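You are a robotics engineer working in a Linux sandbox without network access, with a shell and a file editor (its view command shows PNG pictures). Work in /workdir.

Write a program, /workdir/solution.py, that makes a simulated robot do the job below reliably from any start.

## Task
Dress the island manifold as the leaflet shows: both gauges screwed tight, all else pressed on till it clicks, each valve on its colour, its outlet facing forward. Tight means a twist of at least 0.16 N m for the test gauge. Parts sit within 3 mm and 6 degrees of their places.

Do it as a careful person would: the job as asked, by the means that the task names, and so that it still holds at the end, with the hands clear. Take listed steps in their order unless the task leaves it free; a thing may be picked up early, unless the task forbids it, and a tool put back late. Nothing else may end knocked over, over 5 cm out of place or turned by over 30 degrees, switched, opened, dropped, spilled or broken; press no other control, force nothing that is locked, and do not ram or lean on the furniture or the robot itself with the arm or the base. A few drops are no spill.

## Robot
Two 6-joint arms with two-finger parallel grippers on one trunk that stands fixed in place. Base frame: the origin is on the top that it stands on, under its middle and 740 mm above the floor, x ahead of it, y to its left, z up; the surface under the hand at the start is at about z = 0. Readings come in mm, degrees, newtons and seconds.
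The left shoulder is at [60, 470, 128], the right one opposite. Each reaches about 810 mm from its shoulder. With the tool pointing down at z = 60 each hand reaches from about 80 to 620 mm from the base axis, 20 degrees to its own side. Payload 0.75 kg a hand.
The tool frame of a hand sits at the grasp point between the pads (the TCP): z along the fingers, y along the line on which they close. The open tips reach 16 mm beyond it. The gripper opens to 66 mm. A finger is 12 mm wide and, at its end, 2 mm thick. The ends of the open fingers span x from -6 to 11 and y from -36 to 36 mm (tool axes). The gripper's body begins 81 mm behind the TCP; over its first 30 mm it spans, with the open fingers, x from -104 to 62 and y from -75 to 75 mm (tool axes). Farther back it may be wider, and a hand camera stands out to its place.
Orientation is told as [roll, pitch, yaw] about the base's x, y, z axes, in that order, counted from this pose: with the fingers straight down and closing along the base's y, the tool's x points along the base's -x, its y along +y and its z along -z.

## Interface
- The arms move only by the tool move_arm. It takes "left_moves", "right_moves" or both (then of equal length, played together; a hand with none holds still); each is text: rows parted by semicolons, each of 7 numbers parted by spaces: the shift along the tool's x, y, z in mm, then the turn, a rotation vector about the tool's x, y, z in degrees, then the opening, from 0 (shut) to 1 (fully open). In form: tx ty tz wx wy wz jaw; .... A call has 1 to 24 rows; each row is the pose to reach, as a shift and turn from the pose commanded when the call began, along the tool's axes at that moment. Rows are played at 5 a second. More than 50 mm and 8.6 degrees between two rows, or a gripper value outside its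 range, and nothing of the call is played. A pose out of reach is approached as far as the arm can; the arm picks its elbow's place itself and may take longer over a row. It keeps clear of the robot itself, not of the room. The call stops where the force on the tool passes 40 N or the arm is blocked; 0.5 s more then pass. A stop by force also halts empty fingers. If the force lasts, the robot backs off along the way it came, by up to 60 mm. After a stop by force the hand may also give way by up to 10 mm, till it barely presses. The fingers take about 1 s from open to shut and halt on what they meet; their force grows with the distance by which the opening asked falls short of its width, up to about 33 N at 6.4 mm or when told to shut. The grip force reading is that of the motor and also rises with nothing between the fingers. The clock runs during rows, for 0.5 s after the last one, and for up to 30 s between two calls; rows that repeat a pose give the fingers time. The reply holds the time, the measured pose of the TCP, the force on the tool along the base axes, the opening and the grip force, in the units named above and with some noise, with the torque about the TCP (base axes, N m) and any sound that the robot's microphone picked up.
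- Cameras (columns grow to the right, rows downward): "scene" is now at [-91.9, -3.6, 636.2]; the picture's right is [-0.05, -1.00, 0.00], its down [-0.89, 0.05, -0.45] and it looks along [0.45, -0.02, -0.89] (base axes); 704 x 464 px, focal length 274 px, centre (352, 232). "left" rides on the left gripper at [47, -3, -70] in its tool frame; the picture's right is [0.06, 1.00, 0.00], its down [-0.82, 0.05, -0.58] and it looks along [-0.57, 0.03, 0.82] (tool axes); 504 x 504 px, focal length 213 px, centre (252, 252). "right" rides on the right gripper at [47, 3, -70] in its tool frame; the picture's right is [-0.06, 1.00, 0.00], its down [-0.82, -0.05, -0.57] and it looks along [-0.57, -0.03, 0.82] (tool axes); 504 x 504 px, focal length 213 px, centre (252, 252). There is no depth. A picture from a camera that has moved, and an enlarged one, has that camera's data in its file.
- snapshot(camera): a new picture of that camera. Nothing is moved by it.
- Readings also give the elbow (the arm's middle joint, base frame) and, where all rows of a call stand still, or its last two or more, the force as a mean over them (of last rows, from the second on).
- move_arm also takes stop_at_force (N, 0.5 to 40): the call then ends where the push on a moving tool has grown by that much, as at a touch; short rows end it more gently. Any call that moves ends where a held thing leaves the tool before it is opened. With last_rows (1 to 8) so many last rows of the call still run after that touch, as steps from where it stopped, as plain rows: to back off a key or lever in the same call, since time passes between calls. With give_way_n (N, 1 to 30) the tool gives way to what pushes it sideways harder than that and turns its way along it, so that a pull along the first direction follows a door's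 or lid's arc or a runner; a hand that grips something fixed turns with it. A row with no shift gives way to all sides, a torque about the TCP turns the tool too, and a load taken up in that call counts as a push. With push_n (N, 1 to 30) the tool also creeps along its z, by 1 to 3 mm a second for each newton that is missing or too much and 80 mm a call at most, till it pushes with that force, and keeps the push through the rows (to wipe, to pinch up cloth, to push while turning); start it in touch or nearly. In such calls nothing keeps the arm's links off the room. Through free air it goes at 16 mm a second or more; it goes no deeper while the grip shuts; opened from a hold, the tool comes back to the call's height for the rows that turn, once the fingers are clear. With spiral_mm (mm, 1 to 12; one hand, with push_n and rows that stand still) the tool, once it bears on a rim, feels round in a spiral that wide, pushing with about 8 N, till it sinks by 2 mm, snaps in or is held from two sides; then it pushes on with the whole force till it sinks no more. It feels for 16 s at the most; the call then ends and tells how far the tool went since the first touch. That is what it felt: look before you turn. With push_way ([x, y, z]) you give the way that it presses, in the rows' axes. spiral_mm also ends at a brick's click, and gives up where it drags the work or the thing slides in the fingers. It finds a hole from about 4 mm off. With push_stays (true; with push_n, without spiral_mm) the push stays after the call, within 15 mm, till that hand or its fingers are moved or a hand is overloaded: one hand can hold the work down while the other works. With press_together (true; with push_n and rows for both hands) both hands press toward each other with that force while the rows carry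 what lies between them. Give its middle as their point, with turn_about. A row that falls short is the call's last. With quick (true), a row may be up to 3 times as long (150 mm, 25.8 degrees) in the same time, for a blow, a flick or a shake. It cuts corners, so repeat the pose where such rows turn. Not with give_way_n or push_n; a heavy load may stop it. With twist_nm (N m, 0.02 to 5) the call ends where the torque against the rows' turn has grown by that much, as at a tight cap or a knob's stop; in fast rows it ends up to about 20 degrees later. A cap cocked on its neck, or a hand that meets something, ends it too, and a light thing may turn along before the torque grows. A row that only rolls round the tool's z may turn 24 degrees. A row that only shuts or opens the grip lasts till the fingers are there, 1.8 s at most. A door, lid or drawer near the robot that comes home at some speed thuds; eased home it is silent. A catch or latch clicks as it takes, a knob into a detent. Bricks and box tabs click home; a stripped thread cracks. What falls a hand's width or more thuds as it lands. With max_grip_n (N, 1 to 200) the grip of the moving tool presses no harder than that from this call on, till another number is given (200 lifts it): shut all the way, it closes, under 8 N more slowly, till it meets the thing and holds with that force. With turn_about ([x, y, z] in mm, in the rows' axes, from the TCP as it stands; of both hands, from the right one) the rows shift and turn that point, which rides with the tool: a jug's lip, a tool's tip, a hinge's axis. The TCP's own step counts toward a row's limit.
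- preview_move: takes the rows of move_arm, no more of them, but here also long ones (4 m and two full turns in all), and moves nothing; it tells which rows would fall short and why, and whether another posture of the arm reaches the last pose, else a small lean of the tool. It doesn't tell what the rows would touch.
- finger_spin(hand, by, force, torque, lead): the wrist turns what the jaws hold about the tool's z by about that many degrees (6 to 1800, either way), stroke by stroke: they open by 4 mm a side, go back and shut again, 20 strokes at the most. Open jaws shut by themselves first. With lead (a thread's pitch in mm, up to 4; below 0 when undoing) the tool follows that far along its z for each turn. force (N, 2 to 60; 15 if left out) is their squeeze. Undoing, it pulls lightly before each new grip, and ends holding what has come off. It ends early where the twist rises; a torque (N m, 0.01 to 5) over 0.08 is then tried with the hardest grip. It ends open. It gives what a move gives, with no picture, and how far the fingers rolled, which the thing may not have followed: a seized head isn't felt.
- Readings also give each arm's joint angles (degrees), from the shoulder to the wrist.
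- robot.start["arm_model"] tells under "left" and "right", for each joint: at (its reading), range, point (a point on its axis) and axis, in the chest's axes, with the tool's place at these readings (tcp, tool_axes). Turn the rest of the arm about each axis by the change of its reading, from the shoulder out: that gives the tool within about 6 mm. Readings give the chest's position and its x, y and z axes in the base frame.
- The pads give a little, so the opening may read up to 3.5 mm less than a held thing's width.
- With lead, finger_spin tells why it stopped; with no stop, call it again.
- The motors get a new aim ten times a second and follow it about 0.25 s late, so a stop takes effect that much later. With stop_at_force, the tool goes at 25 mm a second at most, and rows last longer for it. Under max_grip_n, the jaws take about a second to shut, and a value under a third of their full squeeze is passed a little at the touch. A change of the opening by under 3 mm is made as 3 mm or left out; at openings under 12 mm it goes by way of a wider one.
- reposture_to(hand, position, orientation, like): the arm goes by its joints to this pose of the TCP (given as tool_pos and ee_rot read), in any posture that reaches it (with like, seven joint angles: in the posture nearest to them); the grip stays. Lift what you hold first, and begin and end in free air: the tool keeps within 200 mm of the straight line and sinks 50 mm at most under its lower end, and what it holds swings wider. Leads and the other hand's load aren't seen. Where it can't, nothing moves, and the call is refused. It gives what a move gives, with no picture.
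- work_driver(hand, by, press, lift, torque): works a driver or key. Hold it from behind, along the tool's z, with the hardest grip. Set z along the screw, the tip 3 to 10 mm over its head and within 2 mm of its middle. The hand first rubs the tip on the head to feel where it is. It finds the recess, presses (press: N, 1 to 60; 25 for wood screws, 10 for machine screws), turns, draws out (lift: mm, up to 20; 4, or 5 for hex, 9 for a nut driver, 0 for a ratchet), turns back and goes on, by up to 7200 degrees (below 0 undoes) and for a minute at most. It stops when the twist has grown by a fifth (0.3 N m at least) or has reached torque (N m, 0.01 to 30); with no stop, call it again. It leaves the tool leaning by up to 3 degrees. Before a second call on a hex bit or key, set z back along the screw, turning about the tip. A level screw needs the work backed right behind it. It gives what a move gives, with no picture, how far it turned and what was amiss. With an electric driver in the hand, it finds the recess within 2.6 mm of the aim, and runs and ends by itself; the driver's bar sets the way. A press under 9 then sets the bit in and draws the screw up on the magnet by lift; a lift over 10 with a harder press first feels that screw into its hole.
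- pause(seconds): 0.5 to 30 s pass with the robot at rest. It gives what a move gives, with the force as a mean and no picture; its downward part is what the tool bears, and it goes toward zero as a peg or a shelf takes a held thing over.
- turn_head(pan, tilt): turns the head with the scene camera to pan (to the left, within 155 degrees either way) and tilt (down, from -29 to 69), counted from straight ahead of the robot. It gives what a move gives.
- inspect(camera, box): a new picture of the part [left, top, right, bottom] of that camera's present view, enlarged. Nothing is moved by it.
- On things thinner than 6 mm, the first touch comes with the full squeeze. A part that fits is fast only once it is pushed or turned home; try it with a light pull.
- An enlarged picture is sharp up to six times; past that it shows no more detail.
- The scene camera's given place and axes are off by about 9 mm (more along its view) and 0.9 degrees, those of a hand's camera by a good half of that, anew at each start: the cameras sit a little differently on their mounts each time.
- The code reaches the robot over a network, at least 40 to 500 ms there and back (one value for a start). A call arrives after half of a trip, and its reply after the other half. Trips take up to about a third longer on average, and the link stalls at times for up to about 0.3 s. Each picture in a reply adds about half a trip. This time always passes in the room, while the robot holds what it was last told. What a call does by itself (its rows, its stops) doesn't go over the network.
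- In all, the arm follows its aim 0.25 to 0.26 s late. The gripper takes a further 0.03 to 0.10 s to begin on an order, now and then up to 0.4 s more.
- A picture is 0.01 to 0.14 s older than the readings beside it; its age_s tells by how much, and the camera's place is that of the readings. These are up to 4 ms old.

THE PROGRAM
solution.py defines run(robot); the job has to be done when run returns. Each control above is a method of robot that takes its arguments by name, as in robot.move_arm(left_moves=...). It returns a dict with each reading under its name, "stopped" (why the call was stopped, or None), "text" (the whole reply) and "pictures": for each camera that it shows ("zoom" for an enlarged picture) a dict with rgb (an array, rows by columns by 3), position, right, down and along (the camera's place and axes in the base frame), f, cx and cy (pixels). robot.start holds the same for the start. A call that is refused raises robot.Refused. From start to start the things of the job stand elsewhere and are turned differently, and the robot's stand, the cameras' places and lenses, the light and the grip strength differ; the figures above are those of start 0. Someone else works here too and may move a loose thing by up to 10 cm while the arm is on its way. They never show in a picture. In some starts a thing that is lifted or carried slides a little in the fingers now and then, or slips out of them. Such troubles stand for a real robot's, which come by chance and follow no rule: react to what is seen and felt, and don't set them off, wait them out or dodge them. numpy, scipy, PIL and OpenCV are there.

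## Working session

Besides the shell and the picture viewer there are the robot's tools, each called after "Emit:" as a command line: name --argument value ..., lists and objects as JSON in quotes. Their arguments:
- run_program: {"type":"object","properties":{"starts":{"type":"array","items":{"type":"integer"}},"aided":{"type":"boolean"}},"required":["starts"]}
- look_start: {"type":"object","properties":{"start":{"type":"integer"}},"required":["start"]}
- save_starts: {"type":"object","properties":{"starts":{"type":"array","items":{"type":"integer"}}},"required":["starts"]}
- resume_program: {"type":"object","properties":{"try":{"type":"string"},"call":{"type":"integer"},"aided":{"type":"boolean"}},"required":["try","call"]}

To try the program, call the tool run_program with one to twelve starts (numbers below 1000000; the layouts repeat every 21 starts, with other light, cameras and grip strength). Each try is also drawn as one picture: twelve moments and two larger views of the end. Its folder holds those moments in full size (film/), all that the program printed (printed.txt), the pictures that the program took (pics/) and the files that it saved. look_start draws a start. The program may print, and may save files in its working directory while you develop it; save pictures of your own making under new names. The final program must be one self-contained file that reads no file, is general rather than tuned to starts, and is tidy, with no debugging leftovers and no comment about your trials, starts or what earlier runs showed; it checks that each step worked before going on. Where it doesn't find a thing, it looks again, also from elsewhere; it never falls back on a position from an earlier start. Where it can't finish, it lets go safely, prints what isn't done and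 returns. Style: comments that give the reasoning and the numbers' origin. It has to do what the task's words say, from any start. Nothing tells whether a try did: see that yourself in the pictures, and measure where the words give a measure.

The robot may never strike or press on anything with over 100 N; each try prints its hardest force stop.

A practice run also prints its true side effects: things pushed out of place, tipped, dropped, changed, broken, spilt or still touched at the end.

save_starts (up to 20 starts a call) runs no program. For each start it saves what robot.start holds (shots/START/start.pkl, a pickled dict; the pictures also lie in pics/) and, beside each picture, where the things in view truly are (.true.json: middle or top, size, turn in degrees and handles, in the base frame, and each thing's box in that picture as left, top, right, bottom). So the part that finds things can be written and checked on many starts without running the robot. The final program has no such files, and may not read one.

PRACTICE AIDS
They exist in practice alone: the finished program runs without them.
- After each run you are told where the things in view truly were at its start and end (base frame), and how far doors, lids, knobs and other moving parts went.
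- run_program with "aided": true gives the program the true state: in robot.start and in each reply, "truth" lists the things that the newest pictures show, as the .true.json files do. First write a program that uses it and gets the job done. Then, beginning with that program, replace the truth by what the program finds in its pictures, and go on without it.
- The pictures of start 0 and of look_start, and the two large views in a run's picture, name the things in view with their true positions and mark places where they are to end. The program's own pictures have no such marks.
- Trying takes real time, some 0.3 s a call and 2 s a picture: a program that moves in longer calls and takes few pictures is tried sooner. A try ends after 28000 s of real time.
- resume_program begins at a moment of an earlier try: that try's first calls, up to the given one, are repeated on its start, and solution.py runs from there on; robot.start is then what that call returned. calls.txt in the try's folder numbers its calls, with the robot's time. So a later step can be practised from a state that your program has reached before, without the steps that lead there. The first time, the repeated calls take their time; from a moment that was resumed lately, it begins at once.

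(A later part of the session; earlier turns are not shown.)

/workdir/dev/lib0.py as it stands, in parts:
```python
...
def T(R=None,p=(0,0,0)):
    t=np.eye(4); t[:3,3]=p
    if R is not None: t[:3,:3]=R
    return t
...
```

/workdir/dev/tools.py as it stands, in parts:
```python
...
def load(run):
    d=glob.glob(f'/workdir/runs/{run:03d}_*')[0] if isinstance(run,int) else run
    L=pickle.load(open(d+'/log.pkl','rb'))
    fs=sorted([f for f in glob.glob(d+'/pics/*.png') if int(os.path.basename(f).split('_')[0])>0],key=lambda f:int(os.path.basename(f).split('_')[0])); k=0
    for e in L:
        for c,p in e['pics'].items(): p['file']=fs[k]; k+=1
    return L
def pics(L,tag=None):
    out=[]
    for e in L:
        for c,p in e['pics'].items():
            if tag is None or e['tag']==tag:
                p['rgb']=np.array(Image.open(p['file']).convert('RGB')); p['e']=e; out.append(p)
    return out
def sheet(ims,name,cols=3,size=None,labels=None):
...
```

View /workdir/pics/a.png

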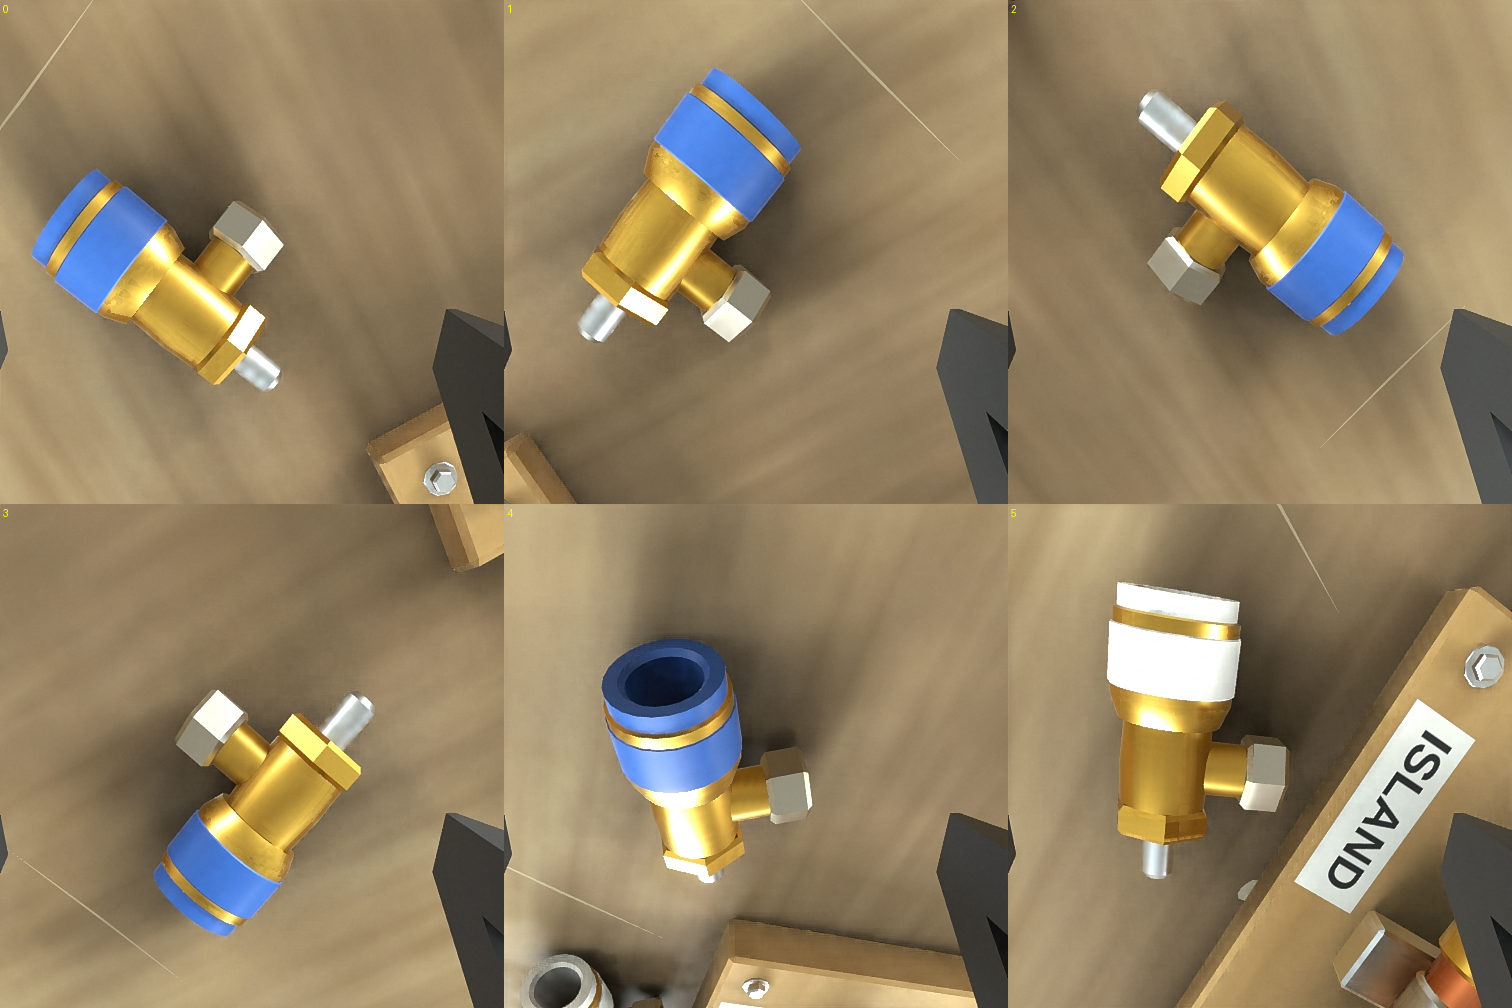

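View /workdir/pics/b.png

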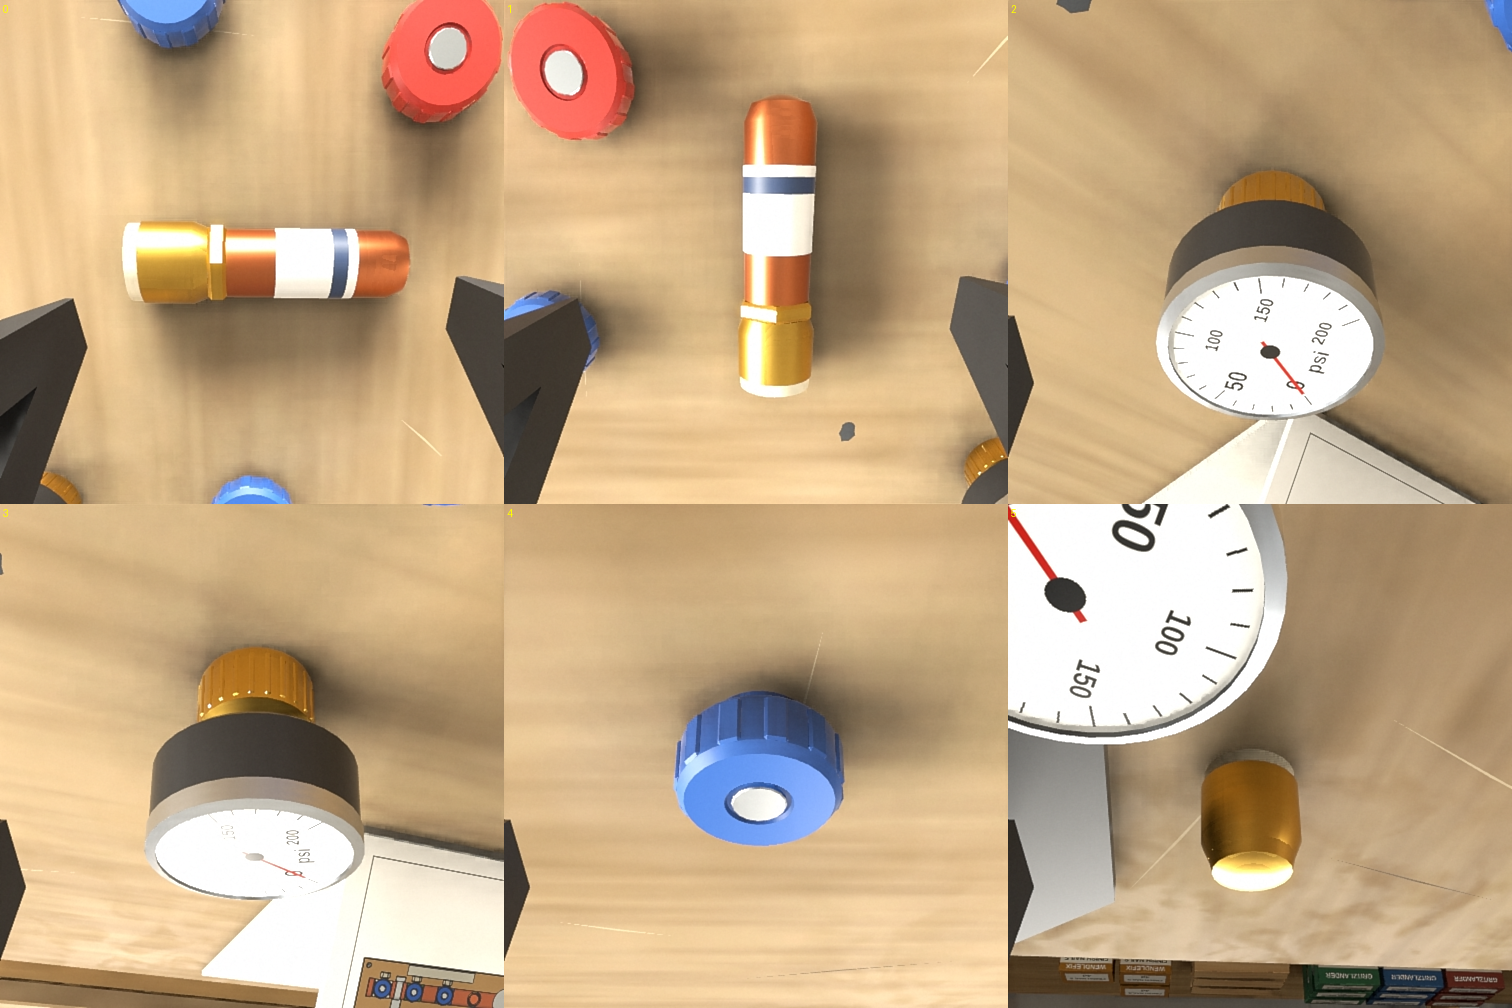

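View /workdir/pics/c.png

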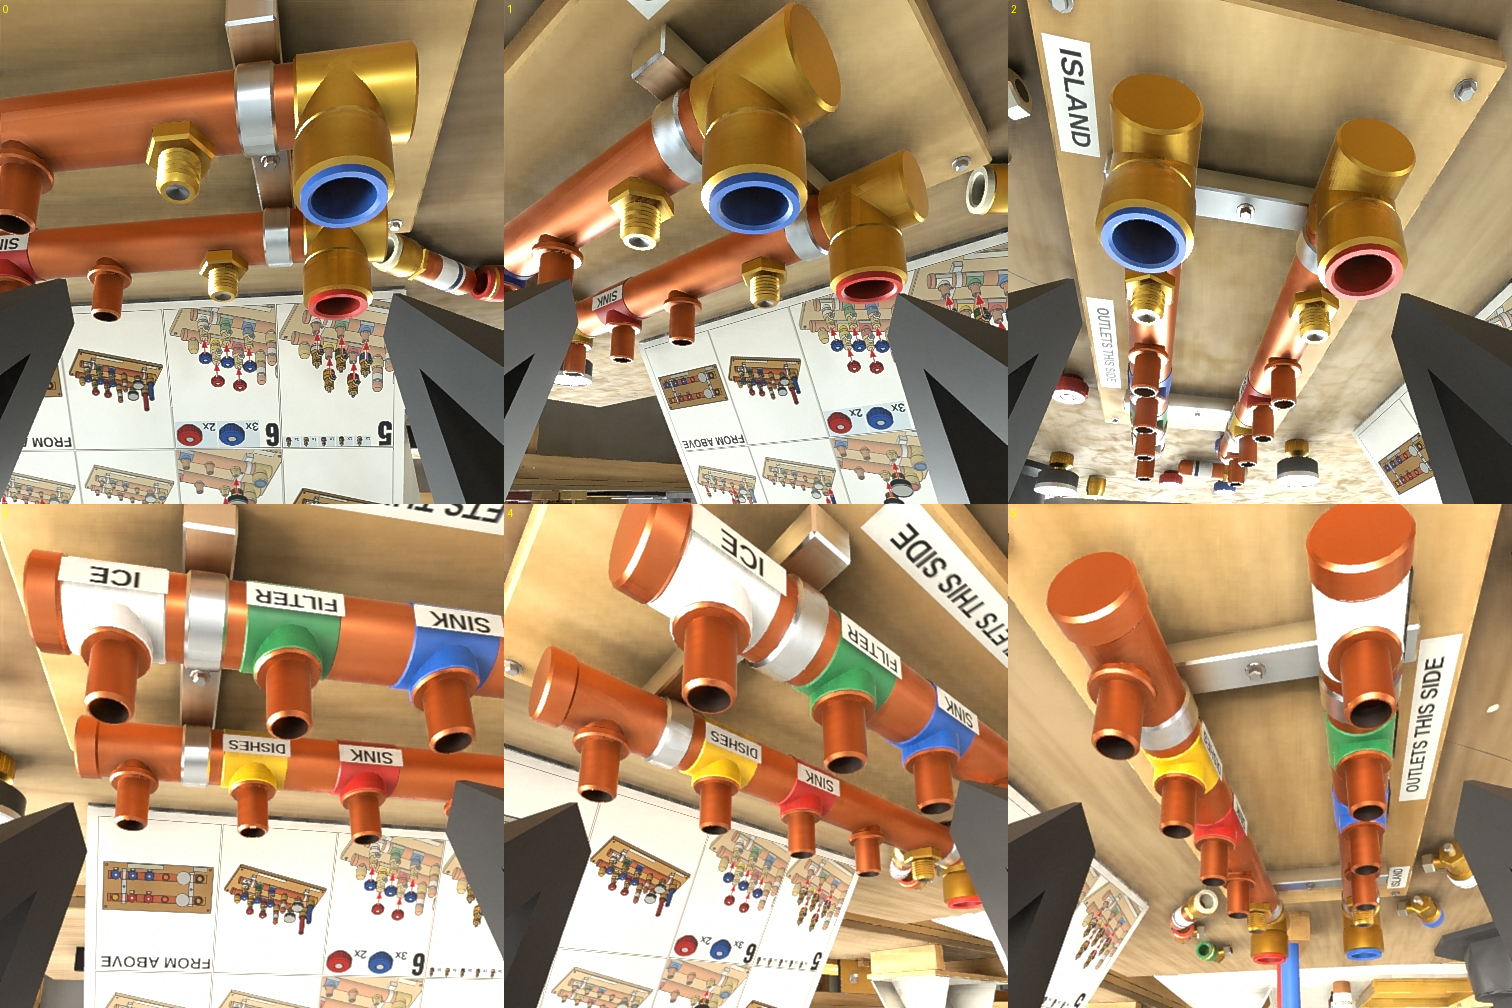

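```bash
cd /workdir/dev; python3 -c "
from tools import *
L=load(6)
J=pics(L,'jaw'); G=pics(L,'grip')
sheet([J[0]['rgb'],J[2]['rgb'],J[4]['rgb'],Image.fromarray(G[0]['rgb'][0:280,240:520]).resize((504,504),Image.LANCZOS),Image.fromarray(G[1]['rgb'][0:280,240:520]).resize((504,504),Image.LANCZOS),pics(L,'pipes')[0]['rgb']],'a',3)
"
```

```text
(no output)
```

View /workdir/pics/a.png

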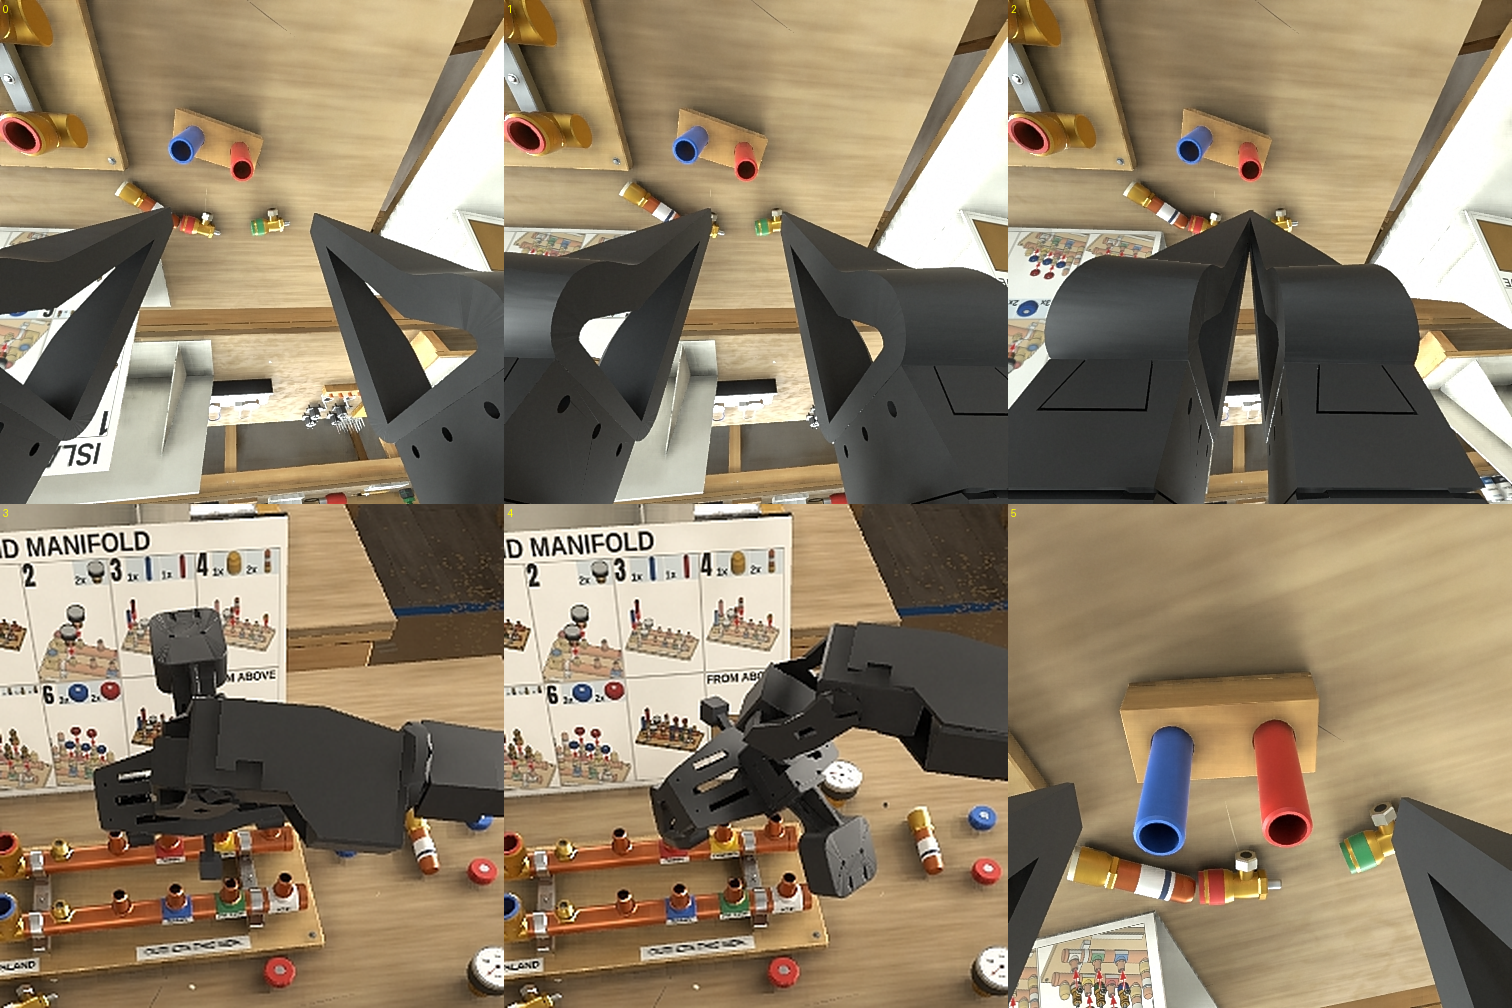

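```bash
mkdir -p /workdir/src && cd /workdir/src && cat > a_geom.py <<'EOF'
import itertools

import cv2
import numpy as np
from scipy.spatial.transform import Rotation

# --------------------------------------------------------------------------------------------------
# Poses: 4 x 4 matrices in mm; all angles in degrees.
# --------------------------------------------------------------------------------------------------

X, Y, Z = np.eye(3)
norm = np.linalg.norm


def pose_of(rotation=None, place=(0, 0, 0)):
    pose = np.eye(4)
    pose[:3, 3] = place
    if rotation is not None:
        pose[:3, :3] = rotation
    return pose


def shift(x=0.0, y=0.0, z=0.0):
    return pose_of(None, (x, y, z))


def axis_turn(axis, angle):
    i, j = (axis + 1) % 3, (axis + 2) % 3
    pose = np.eye(4)
    pose[i, i] = pose[j, j] = np.cos(np.radians(angle))
    pose[j, i] = np.sin(np.radians(angle))
    pose[i, j] = -pose[j, i]
    return pose


def rot_x(angle):
    return axis_turn(0, angle)


def rot_y(angle):
    return axis_turn(1, angle)


def rot_z(angle):
    return axis_turn(2, angle)


def inv(pose):
    return pose_of(pose[:3, :3].T, -pose[:3, :3].T @ pose[:3, 3])


def carry(pose, points):
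    return np.asarray(points, float) @ pose[:3, :3].T + pose[:3, 3]


def from_step(step):
    """The pose of a step: a shift and a rotation vector, as in a row of move_arm."""
    return pose_of(Rotation.from_rotvec(np.asarray(step[3:], float), degrees=True).as_matrix(), step[:3])


def to_step(pose):
    return np.r_[pose[:3, 3], Rotation.from_matrix(pose[:3, :3]).as_rotvec(degrees=True)]


def unit(vector):
    return vector / np.maximum(norm(vector, axis=-1, keepdims=True), 1e-9)


def angle_between(a, b):
    return np.degrees(np.arccos(np.clip(unit(a) @ unit(b), -1, 1)))


def heading(vector):
    return np.degrees(np.arctan2(vector[1], vector[0]))


def wrap(angle):
    return (angle + 180) % 360 - 180


def grid(*ranges):
    return np.array(list(itertools.product(*ranges)), float)


def span(half, step):
    return np.arange(-round(half / step), round(half / step) + 1) * step


EOF
cat > b_shape.py <<'EOF'
# --------------------------------------------------------------------------------------------------
# Shapes: solids of cones and prisms, each with a material, that rays can be cast on.
# --------------------------------------------------------------------------------------------------

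WOOD, BOARD, BRASS, COPPER, STEEL, WHITE, BLACK, RED, BLUE, GREEN, YELLOW, OTHER = range(12)
UP = np.eye(4)


class Shape:
    def __init__(self, spacing):
        self.spacing = spacing                  # between the sample points on an edge, mm
        self.cone_rows, self.prism_rows, self.edge_rows = [], [], []

    def turned(self, frame, *profile):
        """A turned surface about the frame's z: (radius, height), material, (radius, height), ..."""
        for (r0, h0), material, (r1, h1) in zip(profile[0::2], profile[1::2], profile[2::2]):
            h1 = h1 if abs(h1 - h0) > 0.01 else h0 + 0.01           # a flat ring is a very flat cone
            self.cone_rows.append([*frame[:3, 3], *frame[:3, 2], r0, h0, r1, h1, material])
        for radius, height in profile[0::2]:
            a = np.linspace(0, 2 * np.pi, int(6.3 * radius / self.spacing), endpoint=False)
            out = np.c_[np.cos(a), np.sin(a), 0 * a]
            self.edge_rows.append(np.c_[carry(frame, radius * out + height * Z), np.cross(Z, out) @ frame[:3, :3].T])
        return self

    def prism(self, frame, corners, low, high, material):
        """A convex prism along the frame's z; its corners go round anticlockwise."""
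        foot = carry(frame, [(*corner, low) for corner in corners])
        rise = (high - low) * frame[:3, 2]
        sides = np.roll(foot, -1, 0) - foot
        normals = np.r_[unit(np.cross(sides, rise)), unit(np.array([-rise, rise]))]
        planes = np.c_[normals, np.sum(normals * np.r_[foot, [foot[0], foot[0] + rise]], 1)]
        middle = foot.mean(0) + rise / 2
        self.prism_rows.append((np.resize(planes, (8, 4)), [*middle, norm(foot - middle, axis=1).max(), material]))
        for start, way in [*zip(foot, sides), *zip(foot + rise, sides), *[(corner, rise) for corner in foot]]:
            count = int(norm(way) / self.spacing)
            share = (np.arange(count)[:, None] + 0.5) / max(count, 1)
            self.edge_rows.append(np.c_[start + share * way, np.tile(unit(way), (count, 1))])
        return self

    def box(self, frame, x, y, z, material):
        return self.prism(frame, [(x[0], y[0]), (x[1], y[0]), (x[1], y[1]), (x[0], y[1])], *z, material)

    def hexagon(self, frame, across, low, high, material):
        """A flat faces the frame's x."""
        a = np.radians(np.arange(30, 390, 60))
        return self.prism(frame, across / 3 ** 0.5 * np.c_[np.cos(a), np.sin(a)], low, high, material)

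    def done(self):
        self.cones = np.array(self.cone_rows, float).reshape(-1, 11)
        self.planes = np.array([row[0] for row in self.prism_rows]).reshape(-1, 8, 4)
        self.edges = np.concatenate(self.edge_rows)
        r0, h0, r1, h1, material = self.cones[:, 6:].T
        balls = np.c_[self.cones[:, :3] + self.cones[:, 3:6] * (h0 + h1)[:, None] / 2,
                      np.hypot(np.maximum(r0, r1), (h1 - h0) / 2), material]
        self.balls = np.r_[balls, np.array([row[1] for row in self.prism_rows]).reshape(-1, 5)]
        low, high = self.edges[:, :3].min(0), self.edges[:, :3].max(0)
        self.middle, self.radius = (low + high) / 2, norm(high - low) / 2 + 2
        return self

    def cast(self, eye, rays):
        """Distance and material of the first hit of each unit ray; inf and WOOD for a miss."""
        depth, material = np.full(len(rays), np.inf), np.full(len(rays), WOOD)
        to_ball = self.balls[:, :3] - eye
        touch = np.sum(to_ball ** 2, 1) - self.balls[:, 3] ** 2
        ray, solid = np.nonzero(rays @ to_ball.T > np.where(touch > 0, np.sqrt(np.abs(touch)), -np.inf))
        on_cone = solid < len(self.cones)
        reach = np.empty(len(ray))
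        with np.errstate(invalid="ignore", divide="ignore"):
            reach[on_cone] = cone_hits(self.cones[solid[on_cone]], eye, rays[ray[on_cone]])
            reach[~on_cone] = prism_hits(self.planes[solid[~on_cone] - len(self.cones)], eye, rays[ray[~on_cone]])
        order = np.flatnonzero(np.isfinite(reach))
        order = order[np.argsort(-reach[order])]                    # the nearest hit is written last
        depth[ray[order]], material[ray[order]] = reach[order], self.balls[solid[order], 4]
        return depth, material

    def contour(self, eye):
        """Points and directions of all lines where an edge may show: corners, rims and cones' sides."""
        cones = self.cones[np.abs(self.cones[:, 9] - self.cones[:, 7]) > self.spacing / 2]
        origin, axis = cones[:, :3], cones[:, 3:6]
        r0, h0, r1, h1 = cones[:, 6:10].T[:, :, None]
        height = np.sum((eye - origin) * axis, 1, keepdims=True)
        radial = eye - origin - height * axis
        # A line of sight grazes the cone at this angle round its axis, counted from the eye's side.
        cos = (r0 + (r1 - r0) * (height - h0) / (h1 - h0)) / np.maximum(norm(radial, axis=1, keepdims=True), 1e-6)
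        cos = np.clip(cos, -1, 1)
        count = np.ceil(np.abs(h1 - h0)[:, 0] / self.spacing).astype(int)
        index = np.repeat(np.arange(len(cones)), count)
        share = ((np.arange(len(index)) - (np.cumsum(count) - count)[index] + 0.5) / count[index])[:, None]
        rows = [self.edges]
        for side in (-1, 1):
            out = cos * unit(radial) + side * np.sqrt(1 - cos ** 2) * np.cross(axis, unit(radial))
            start, way = origin + h0 * axis + r0 * out, (h1 - h0) * axis + (r1 - r0) * out
            rows.append(np.c_[start[index] + share * way[index], unit(way)[index]])
        rows = np.concatenate(rows)
        return rows[:, :3], rows[:, 3:]


def cone_hits(cones, eye, rays):
    offset, axis = eye - cones[:, :3], cones[:, 3:6]
    r0, h0, r1, h1 = cones[:, 6:10].T
    slope = (r1 - r0) / (h1 - h0)
    height, climb = np.sum(offset * axis, 1), np.sum(rays * axis, 1)
    radius = r0 + slope * (height - h0)
    a = 1 - climb ** 2 * (1 + slope ** 2)
    b = np.sum(offset * rays, 1) - height * climb - radius * slope * climb
    c = np.sum(offset ** 2, 1) - height ** 2 - radius ** 2
    roots = (-b + np.array([[-1], [1]]) * np.sqrt(b * b - a * c)) / a
    share = (height + roots * climb - h0) / (h1 - h0)
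    return np.where((roots > 0) & (share >= 0) & (share <= 1), roots, np.inf).min(0)


def prism_hits(planes, eye, rays):
    closing = np.einsum("npk,nk->np", planes[..., :3], rays)
    reach = (planes[..., 3] - planes[..., :3] @ eye) / closing
    enter = np.where(closing < 0, reach, -np.inf).max(1)
    leave = np.where(closing >= 0, reach, np.inf).min(1)
    return np.where((enter <= leave) & (enter > 0), enter, np.inf)


def cast_all(things, eye, rays):
    """The first hit on any of the (shape, pose) pairs: distance, material and the pair's index."""
    depth, material, owner = np.full(len(rays), np.inf), np.full(len(rays), WOOD), np.full(len(rays), -1)
    for index, (shape, pose) in enumerate(things):
        to_middle = carry(pose, shape.middle) - eye
        touch = to_middle @ to_middle - shape.radius ** 2
        near = np.flatnonzero(rays @ to_middle > (np.sqrt(touch) if touch > 0 else -np.inf))
        if len(near):
            reach, found = shape.cast(carry(inv(pose), eye), rays[near] @ pose[:3, :3])
            first = reach < depth[near]
            depth[near[first]], material[near[first]], owner[near[first]] = reach[first], found[first], index
    return depth, material, owner


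EOF
cd ../dev; cat > models.py <<'EOF'
# parametric dev versions of the models
class D(dict):
    __getattr__=dict.__getitem__
MAN=D(row=40,ye=145.5,yn=87,y1=24,dy=58,zt=58,rt=14.3,zs=93,rs=7.9,rb=6.2,zc=75,rc=11.5,zb=22,bx0=-86,bx1=86,by0=-193,by1=193,
      sl=15,rsl=14.8,re=17,re2=15.8,ze=93,zr=88.5,rr=15.3,rh=16.6,yh0=126,yh1=166,yend=-175,ycap=-166,rcap=15.8,
      yc1=113,yc2=-120,wc=6,rcl=15.8,zn=87,zh=74,hx=18,rn=6.4,xl0=-82.5,xl1=-66.3,yl0=121,yl1=169,yo0=-111,yo1=14.6,
      ta=52,tw=5.5,tl=16,tr=15.2,xr=64,zra=10,wr=8)
def manifold(p=MAN):
    s=Shape(3.0)
    s.box(UP,(p.bx0,p.bx1),(p.by0,p.by1),(0,p.zb),BOARD)
    for y in ((p.yl0,p.yl1),(p.yo0,p.yo1)): s.box(UP,(p.xl0,p.xl1),y,(p.zb,p.zb+.2),WHITE)
    for y in (p.yc1,p.yc2): s.box(UP,(-p.xr,p.xr),(y-p.wr,y+p.wr),(p.zb,p.zb+p.zra),OTHER)
    for x,ring,cols in ((-p.row,BLUE,(None,BLUE,GREEN,WHITE)),(p.row,RED,(None,RED,YELLOW,None))):
        tube=shift(x,0,p.zt)@rot_x(-90)
        s.turned(tube,(0,p.yend),COPPER,(p.rcap,p.yend),COPPER,(p.rcap,p.ycap),COPPER,(p.rt,p.ycap),COPPER,(p.rt,p.yh0),BRASS,(p.rh,p.yh0),BRASS,(p.rh,p.yh1),BRASS,(0,p.yh1))
        for y in (p.yc1,p.yc2): s.turned(tube,(p.rt,y-p.wc),STEEL,(p.rcl,y-p.wc),STEEL,(p.rcl,y+p.wc),STEEL,(p.rt,y+p.wc))
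        s.turned(shift(x,p.ye),(p.re2,p.zt),BRASS,(p.re2,p.zt+16),BRASS,(p.re,p.zt+17),BRASS,(p.re,p.zr),BRASS,(p.rr,p.zr),ring,(p.rr,p.ze),ring,(11.3,p.ze),ring,(11.3,p.ze-8),OTHER,(0,p.ze-25))
        s.hexagon(shift(x,p.yn),p.hx,p.zt+10,p.zh,BRASS).turned(shift(x,p.yn),(p.rn,p.zh),BRASS,(p.rn,p.zn-1.5),BRASS,(4,p.zn),OTHER,(0,p.zn))
        for i,c in enumerate(cols):
            y=p.y1-i*p.dy
            s.turned(shift(x,y),(p.rc-1,p.zt),c or COPPER,(p.rc-1,p.zc-1.5),COPPER,(p.rc,p.zc-1.5),COPPER,(p.rc,p.zc),COPPER,(p.rs,p.zc),COPPER,(p.rs,p.zs-.8),COPPER,(p.rs-.8,p.zs),COPPER,(p.rb,p.zs),BLACK,(0,p.zs))
            if c:
                s.turned(tube,(p.rsl,y-p.sl),c,(p.rsl,y+p.sl))
                s.box(shift(x,y,p.zt)@rot_y(-p.ta),(-p.tw,p.tw),(-p.tl,p.tl),(p.tr-.2,p.tr),WHITE)
    return s.done()
VAL=D(r0=12.7,h1=4.5,r1=13.2,h2=7.5,r2=13.5,h3=21.5,h4=23,r4=11.3,h5=28,r5=10,h6=48,h7=53.5,hx=19,rs=3.4,h8=64,ho=38,ro=5.8,xo=20,xe=28.5,ox=14.3,rb=8.2)
def valve(c,p=VAL):
    s=Shape(1.2)
    s.turned(UP,(0,12),OTHER,(p.rb,1),c,(p.r0,0),c,(p.r0,p.h1),BRASS,(p.r1,p.h1),BRASS,(p.r1,p.h2),c,(p.r2,p.h2),c,(p.r2,p.h3),BRASS,(p.r1,p.h3),BRASS,(p.r1,p.h4),BRASS,(p.r4,p.h5),BRASS,(p.r5,p.h5),BRASS,(p.r5,p.h6))
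    s.hexagon(UP,p.hx,p.h6,p.h7,BRASS).turned(UP,(p.rs,p.h7),STEEL,(p.rs,p.h8-1.2),STEEL,(p.rs-1,p.h8),STEEL,(0,p.h8))
    o=shift(z=p.ho)@rot_y(90)
    s.turned(o,(p.ro,7),BRASS,(p.ro,p.xo)).hexagon(o,p.ox,p.xo,p.xe,STEEL)
    return s.done()
ARR=D(r0=12.7,h1=4.5,r1=13.3,h2=23,r2=11.3,h3=28,hx=22.5,h4=32.5,r=11.1,h5=49,h6=67.5,h7=72.5,h8=76,h9=85,r9=8.5,h10=93,rb=8.2)
def arrester(p=ARR):
    s=Shape(1.5)
    s.turned(UP,(0,12),OTHER,(p.rb,1),WHITE,(p.r0,0),WHITE,(p.r0,p.h1),BRASS,(p.r1,p.h1),BRASS,(p.r1,p.h2),BRASS,(p.r2,p.h3),BRASS,(p.hx/1.9,p.h3),BRASS,(p.hx/1.9,p.h4),BRASS,(p.r,p.h4),COPPER,(p.r,p.h5),WHITE,(p.r,p.h6),BLUE,(p.r,p.h7),WHITE,(p.r,p.h8),COPPER,(p.r,p.h9),COPPER,(p.r9,p.h10-1),COPPER,(0,p.h10))
    return s.done()
CAP=D(r0=12.7,h1=4.5,r1=13.3,h2=23,r2=11.3,h3=28,r3=10,h4=31,rb=8.2)
def cap(p=CAP):
    s=Shape(1.2)
    s.turned(UP,(0,12),OTHER,(p.rb,1),WHITE,(p.r0,0),STEEL,(p.r0,p.h1),BRASS,(p.r1,p.h1),BRASS,(p.r1,p.h2),BRASS,(p.r2,p.h3),BRASS,(p.r3,p.h4),BRASS,(0,p.h4))
    return s.done()
GAU=D(rn=15,hn=17,rk=10,h1=28,r=24.8,h2=45,r2=25.5,h3=50,rd=23,hd=49,rh=2.3)
def gauge(p=GAU):
    s=Shape(1.8)
    s.turned(UP,(0,8),OTHER,(7,0),BRASS,(p.rn,0),BRASS,(p.rn,p.hn),BRASS,(p.rk,p.hn),BRASS,(p.rk,p.h1),BLACK,(p.r,p.h1),BLACK,(p.r,p.h2),STEEL,(p.r2,p.h2),STEEL,(p.r2,p.h3),STEEL,(p.rd,p.h3),STEEL,(p.rd,p.hd),WHITE,(p.rh,p.hd),BLACK,(0,p.hd))
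    return s.done()
WHE=D(rh=8,h1=5,r=16.7,h2=16.5,r2=14.7,h3=18.5,rc=5.6,h4=19)
def wheel(c,p=WHE):
    s=Shape(1.2)
    s.turned(UP,(0,6),OTHER,(3.5,0),c,(p.rh,0),c,(p.rh,p.h1),c,(p.r,p.h1),c,(p.r,p.h2),c,(p.r2,p.h3),c,(p.rc,p.h3),STEEL,(p.rc,p.h4),STEEL,(0,p.h4))
    return s.done()
PIP=D(r=11.1,rb=8.5,h=110)
def pipe(c,p=PIP):
    s=Shape(2.0)
    s.turned(UP,(0,0),OTHER,(p.rb,0),c,(p.r,0),c,(p.r,p.h-.8),c,(p.r-.8,p.h),c,(p.rb,p.h),OTHER,(0,p.h))
    return s.done()
EOF
python3 - <<'EOF'
from tools import *
import numpy as np
np.set_printoptions(suppress=True,precision=3,linewidth=160)
# exposure: white of ISLAND label etc. and table medians
L=load(6)
for tag in ('valve','valve_full','pipes','arr','arr_full','wheel','wheel_full'):
    print(tag,[np.median(p['rgb'][:200].reshape(-1,3),0).astype(int).tolist() for p in pics(L,tag)])
for s in range(20):
    d=pickle.load(open(f'../shots/{s}/start.pkl','rb')); p=d['pictures']['scene']
    def pr(P): 
        q=(np.array(P)-p['position'])@np.array([p['right'],p['down'],p['along']]).T; return (q[:,:2]/q[:,2:]*p['f']+[p['cx'],p['cy']]).astype(int)
    u=pr([(x,y,0) for x in range(80,500,10) for y in range(-330,330,10)]); t=np.median(p['rgb'][u[:,1],u[:,0]],0)
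    u=pr([(600,y,z) for z in range(30,160,5) for y in range(-100,130,5)]); u=np.clip(u,0,460); c=p['rgb'][u[:,1],u[:,0]].astype(float); c=c[np.argsort(c.sum(1))[int(len(c)*.6):int(len(c)*.9)]].mean(0)
    print(s,t,c.round(),t/c, p['f'], d['pictures']['left']['f'])
EOF
```

```text
valve [[153, 131, 98], [166, 144, 111], [161, 140, 104], [143, 123, 91], [156, 135, 102]]
valve_full [[162, 140, 105], [179, 158, 119], [179, 155, 113], [145, 124, 90], [165, 145, 109]]
pipes [[161, 140, 105], [165, 144, 108], [170, 149, 110], [164, 141, 104]]
arr [[227, 188, 140], [213, 166, 123], [216, 183, 136], [204, 166, 121]]
arr_full [[219, 183, 138], [226, 189, 139], [227, 192, 144], [218, 180, 132]]
wheel [[248, 210, 160], [242, 204, 153], [206, 174, 128]]
wheel_full [[233, 197, 149], [247, 205, 153], [211, 168, 125]]
0 [129.  96.  66.] [199. 180. 161.] [0.648 0.534 0.41 ] 274.2 212.9
1 [143. 114.  80.] [226. 216. 198.] [0.632 0.527 0.404] 352.5 212.9
2 [121.  99.  77.] [140. 134. 130.] [0.863 0.739 0.591] 265.8 212.9
3 [123.  93.  66.] [179. 166. 151.] [0.687 0.561 0.437] 330.2 212.9
4 [130.  97.  65.] [193. 178. 156.] [0.675 0.544 0.418] 345.7 212.9
5 [144. 107.  71.] [167. 147. 126.] [0.862 0.727 0.565] 355.4 212.9
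6 [127. 106.  78.] [194. 193. 182.] [0.656 0.549 0.428] 303.1 212.9
7 [127.  95.  62.] [172. 154. 131.] [0.737 0.615 0.472] 280.5 212.9
8 [118. 100.  73.] [197. 204. 192.] [0.598 0.491 0.38 ] 359.7 212.9
9 [151. 119.  87.] [170. 158. 146.] [0.888 0.753 0.596] 363.8 212.9
10 [135. 103.  76.] [231. 218. 205.] [0.584 0.472 0.37 ] 262.8 212.9
11 [123.  94.  64.] [187. 172. 151.] [0.656 0.548 0.423] 345.3 212.9
12 [142. 112.  77.] [202. 193. 171.] [0.703 0.581 0.45 ] 335.7 212.9
13 [145. 112.  79.] [221. 206. 189.] [0.656 0.544 0.418] 292.8 212.9
14 [133. 108.  82.] [184. 178. 172.] [0.723 0.605 0.477] 313.1 212.9
15 [127.   96.5  71. ] [188. 175. 164.] [0.676 0.552 0.432] 283.7 212.9
16 [122.  89.  62.] [184. 166. 149.] [0.664 0.536 0.417] 289.5 212.9
17 [122. 100.  77.] [97. 95. 94.] [1.258 1.056 0.823] 309.9 212.9
18 [135. 105.  71.] [180. 164. 139.] [0.751 0.64  0.51 ] 294.1 212.9
19 [118.  88.  63.] [170. 154. 140.] [0.696 0.573 0.451] 359.5 212.9
```

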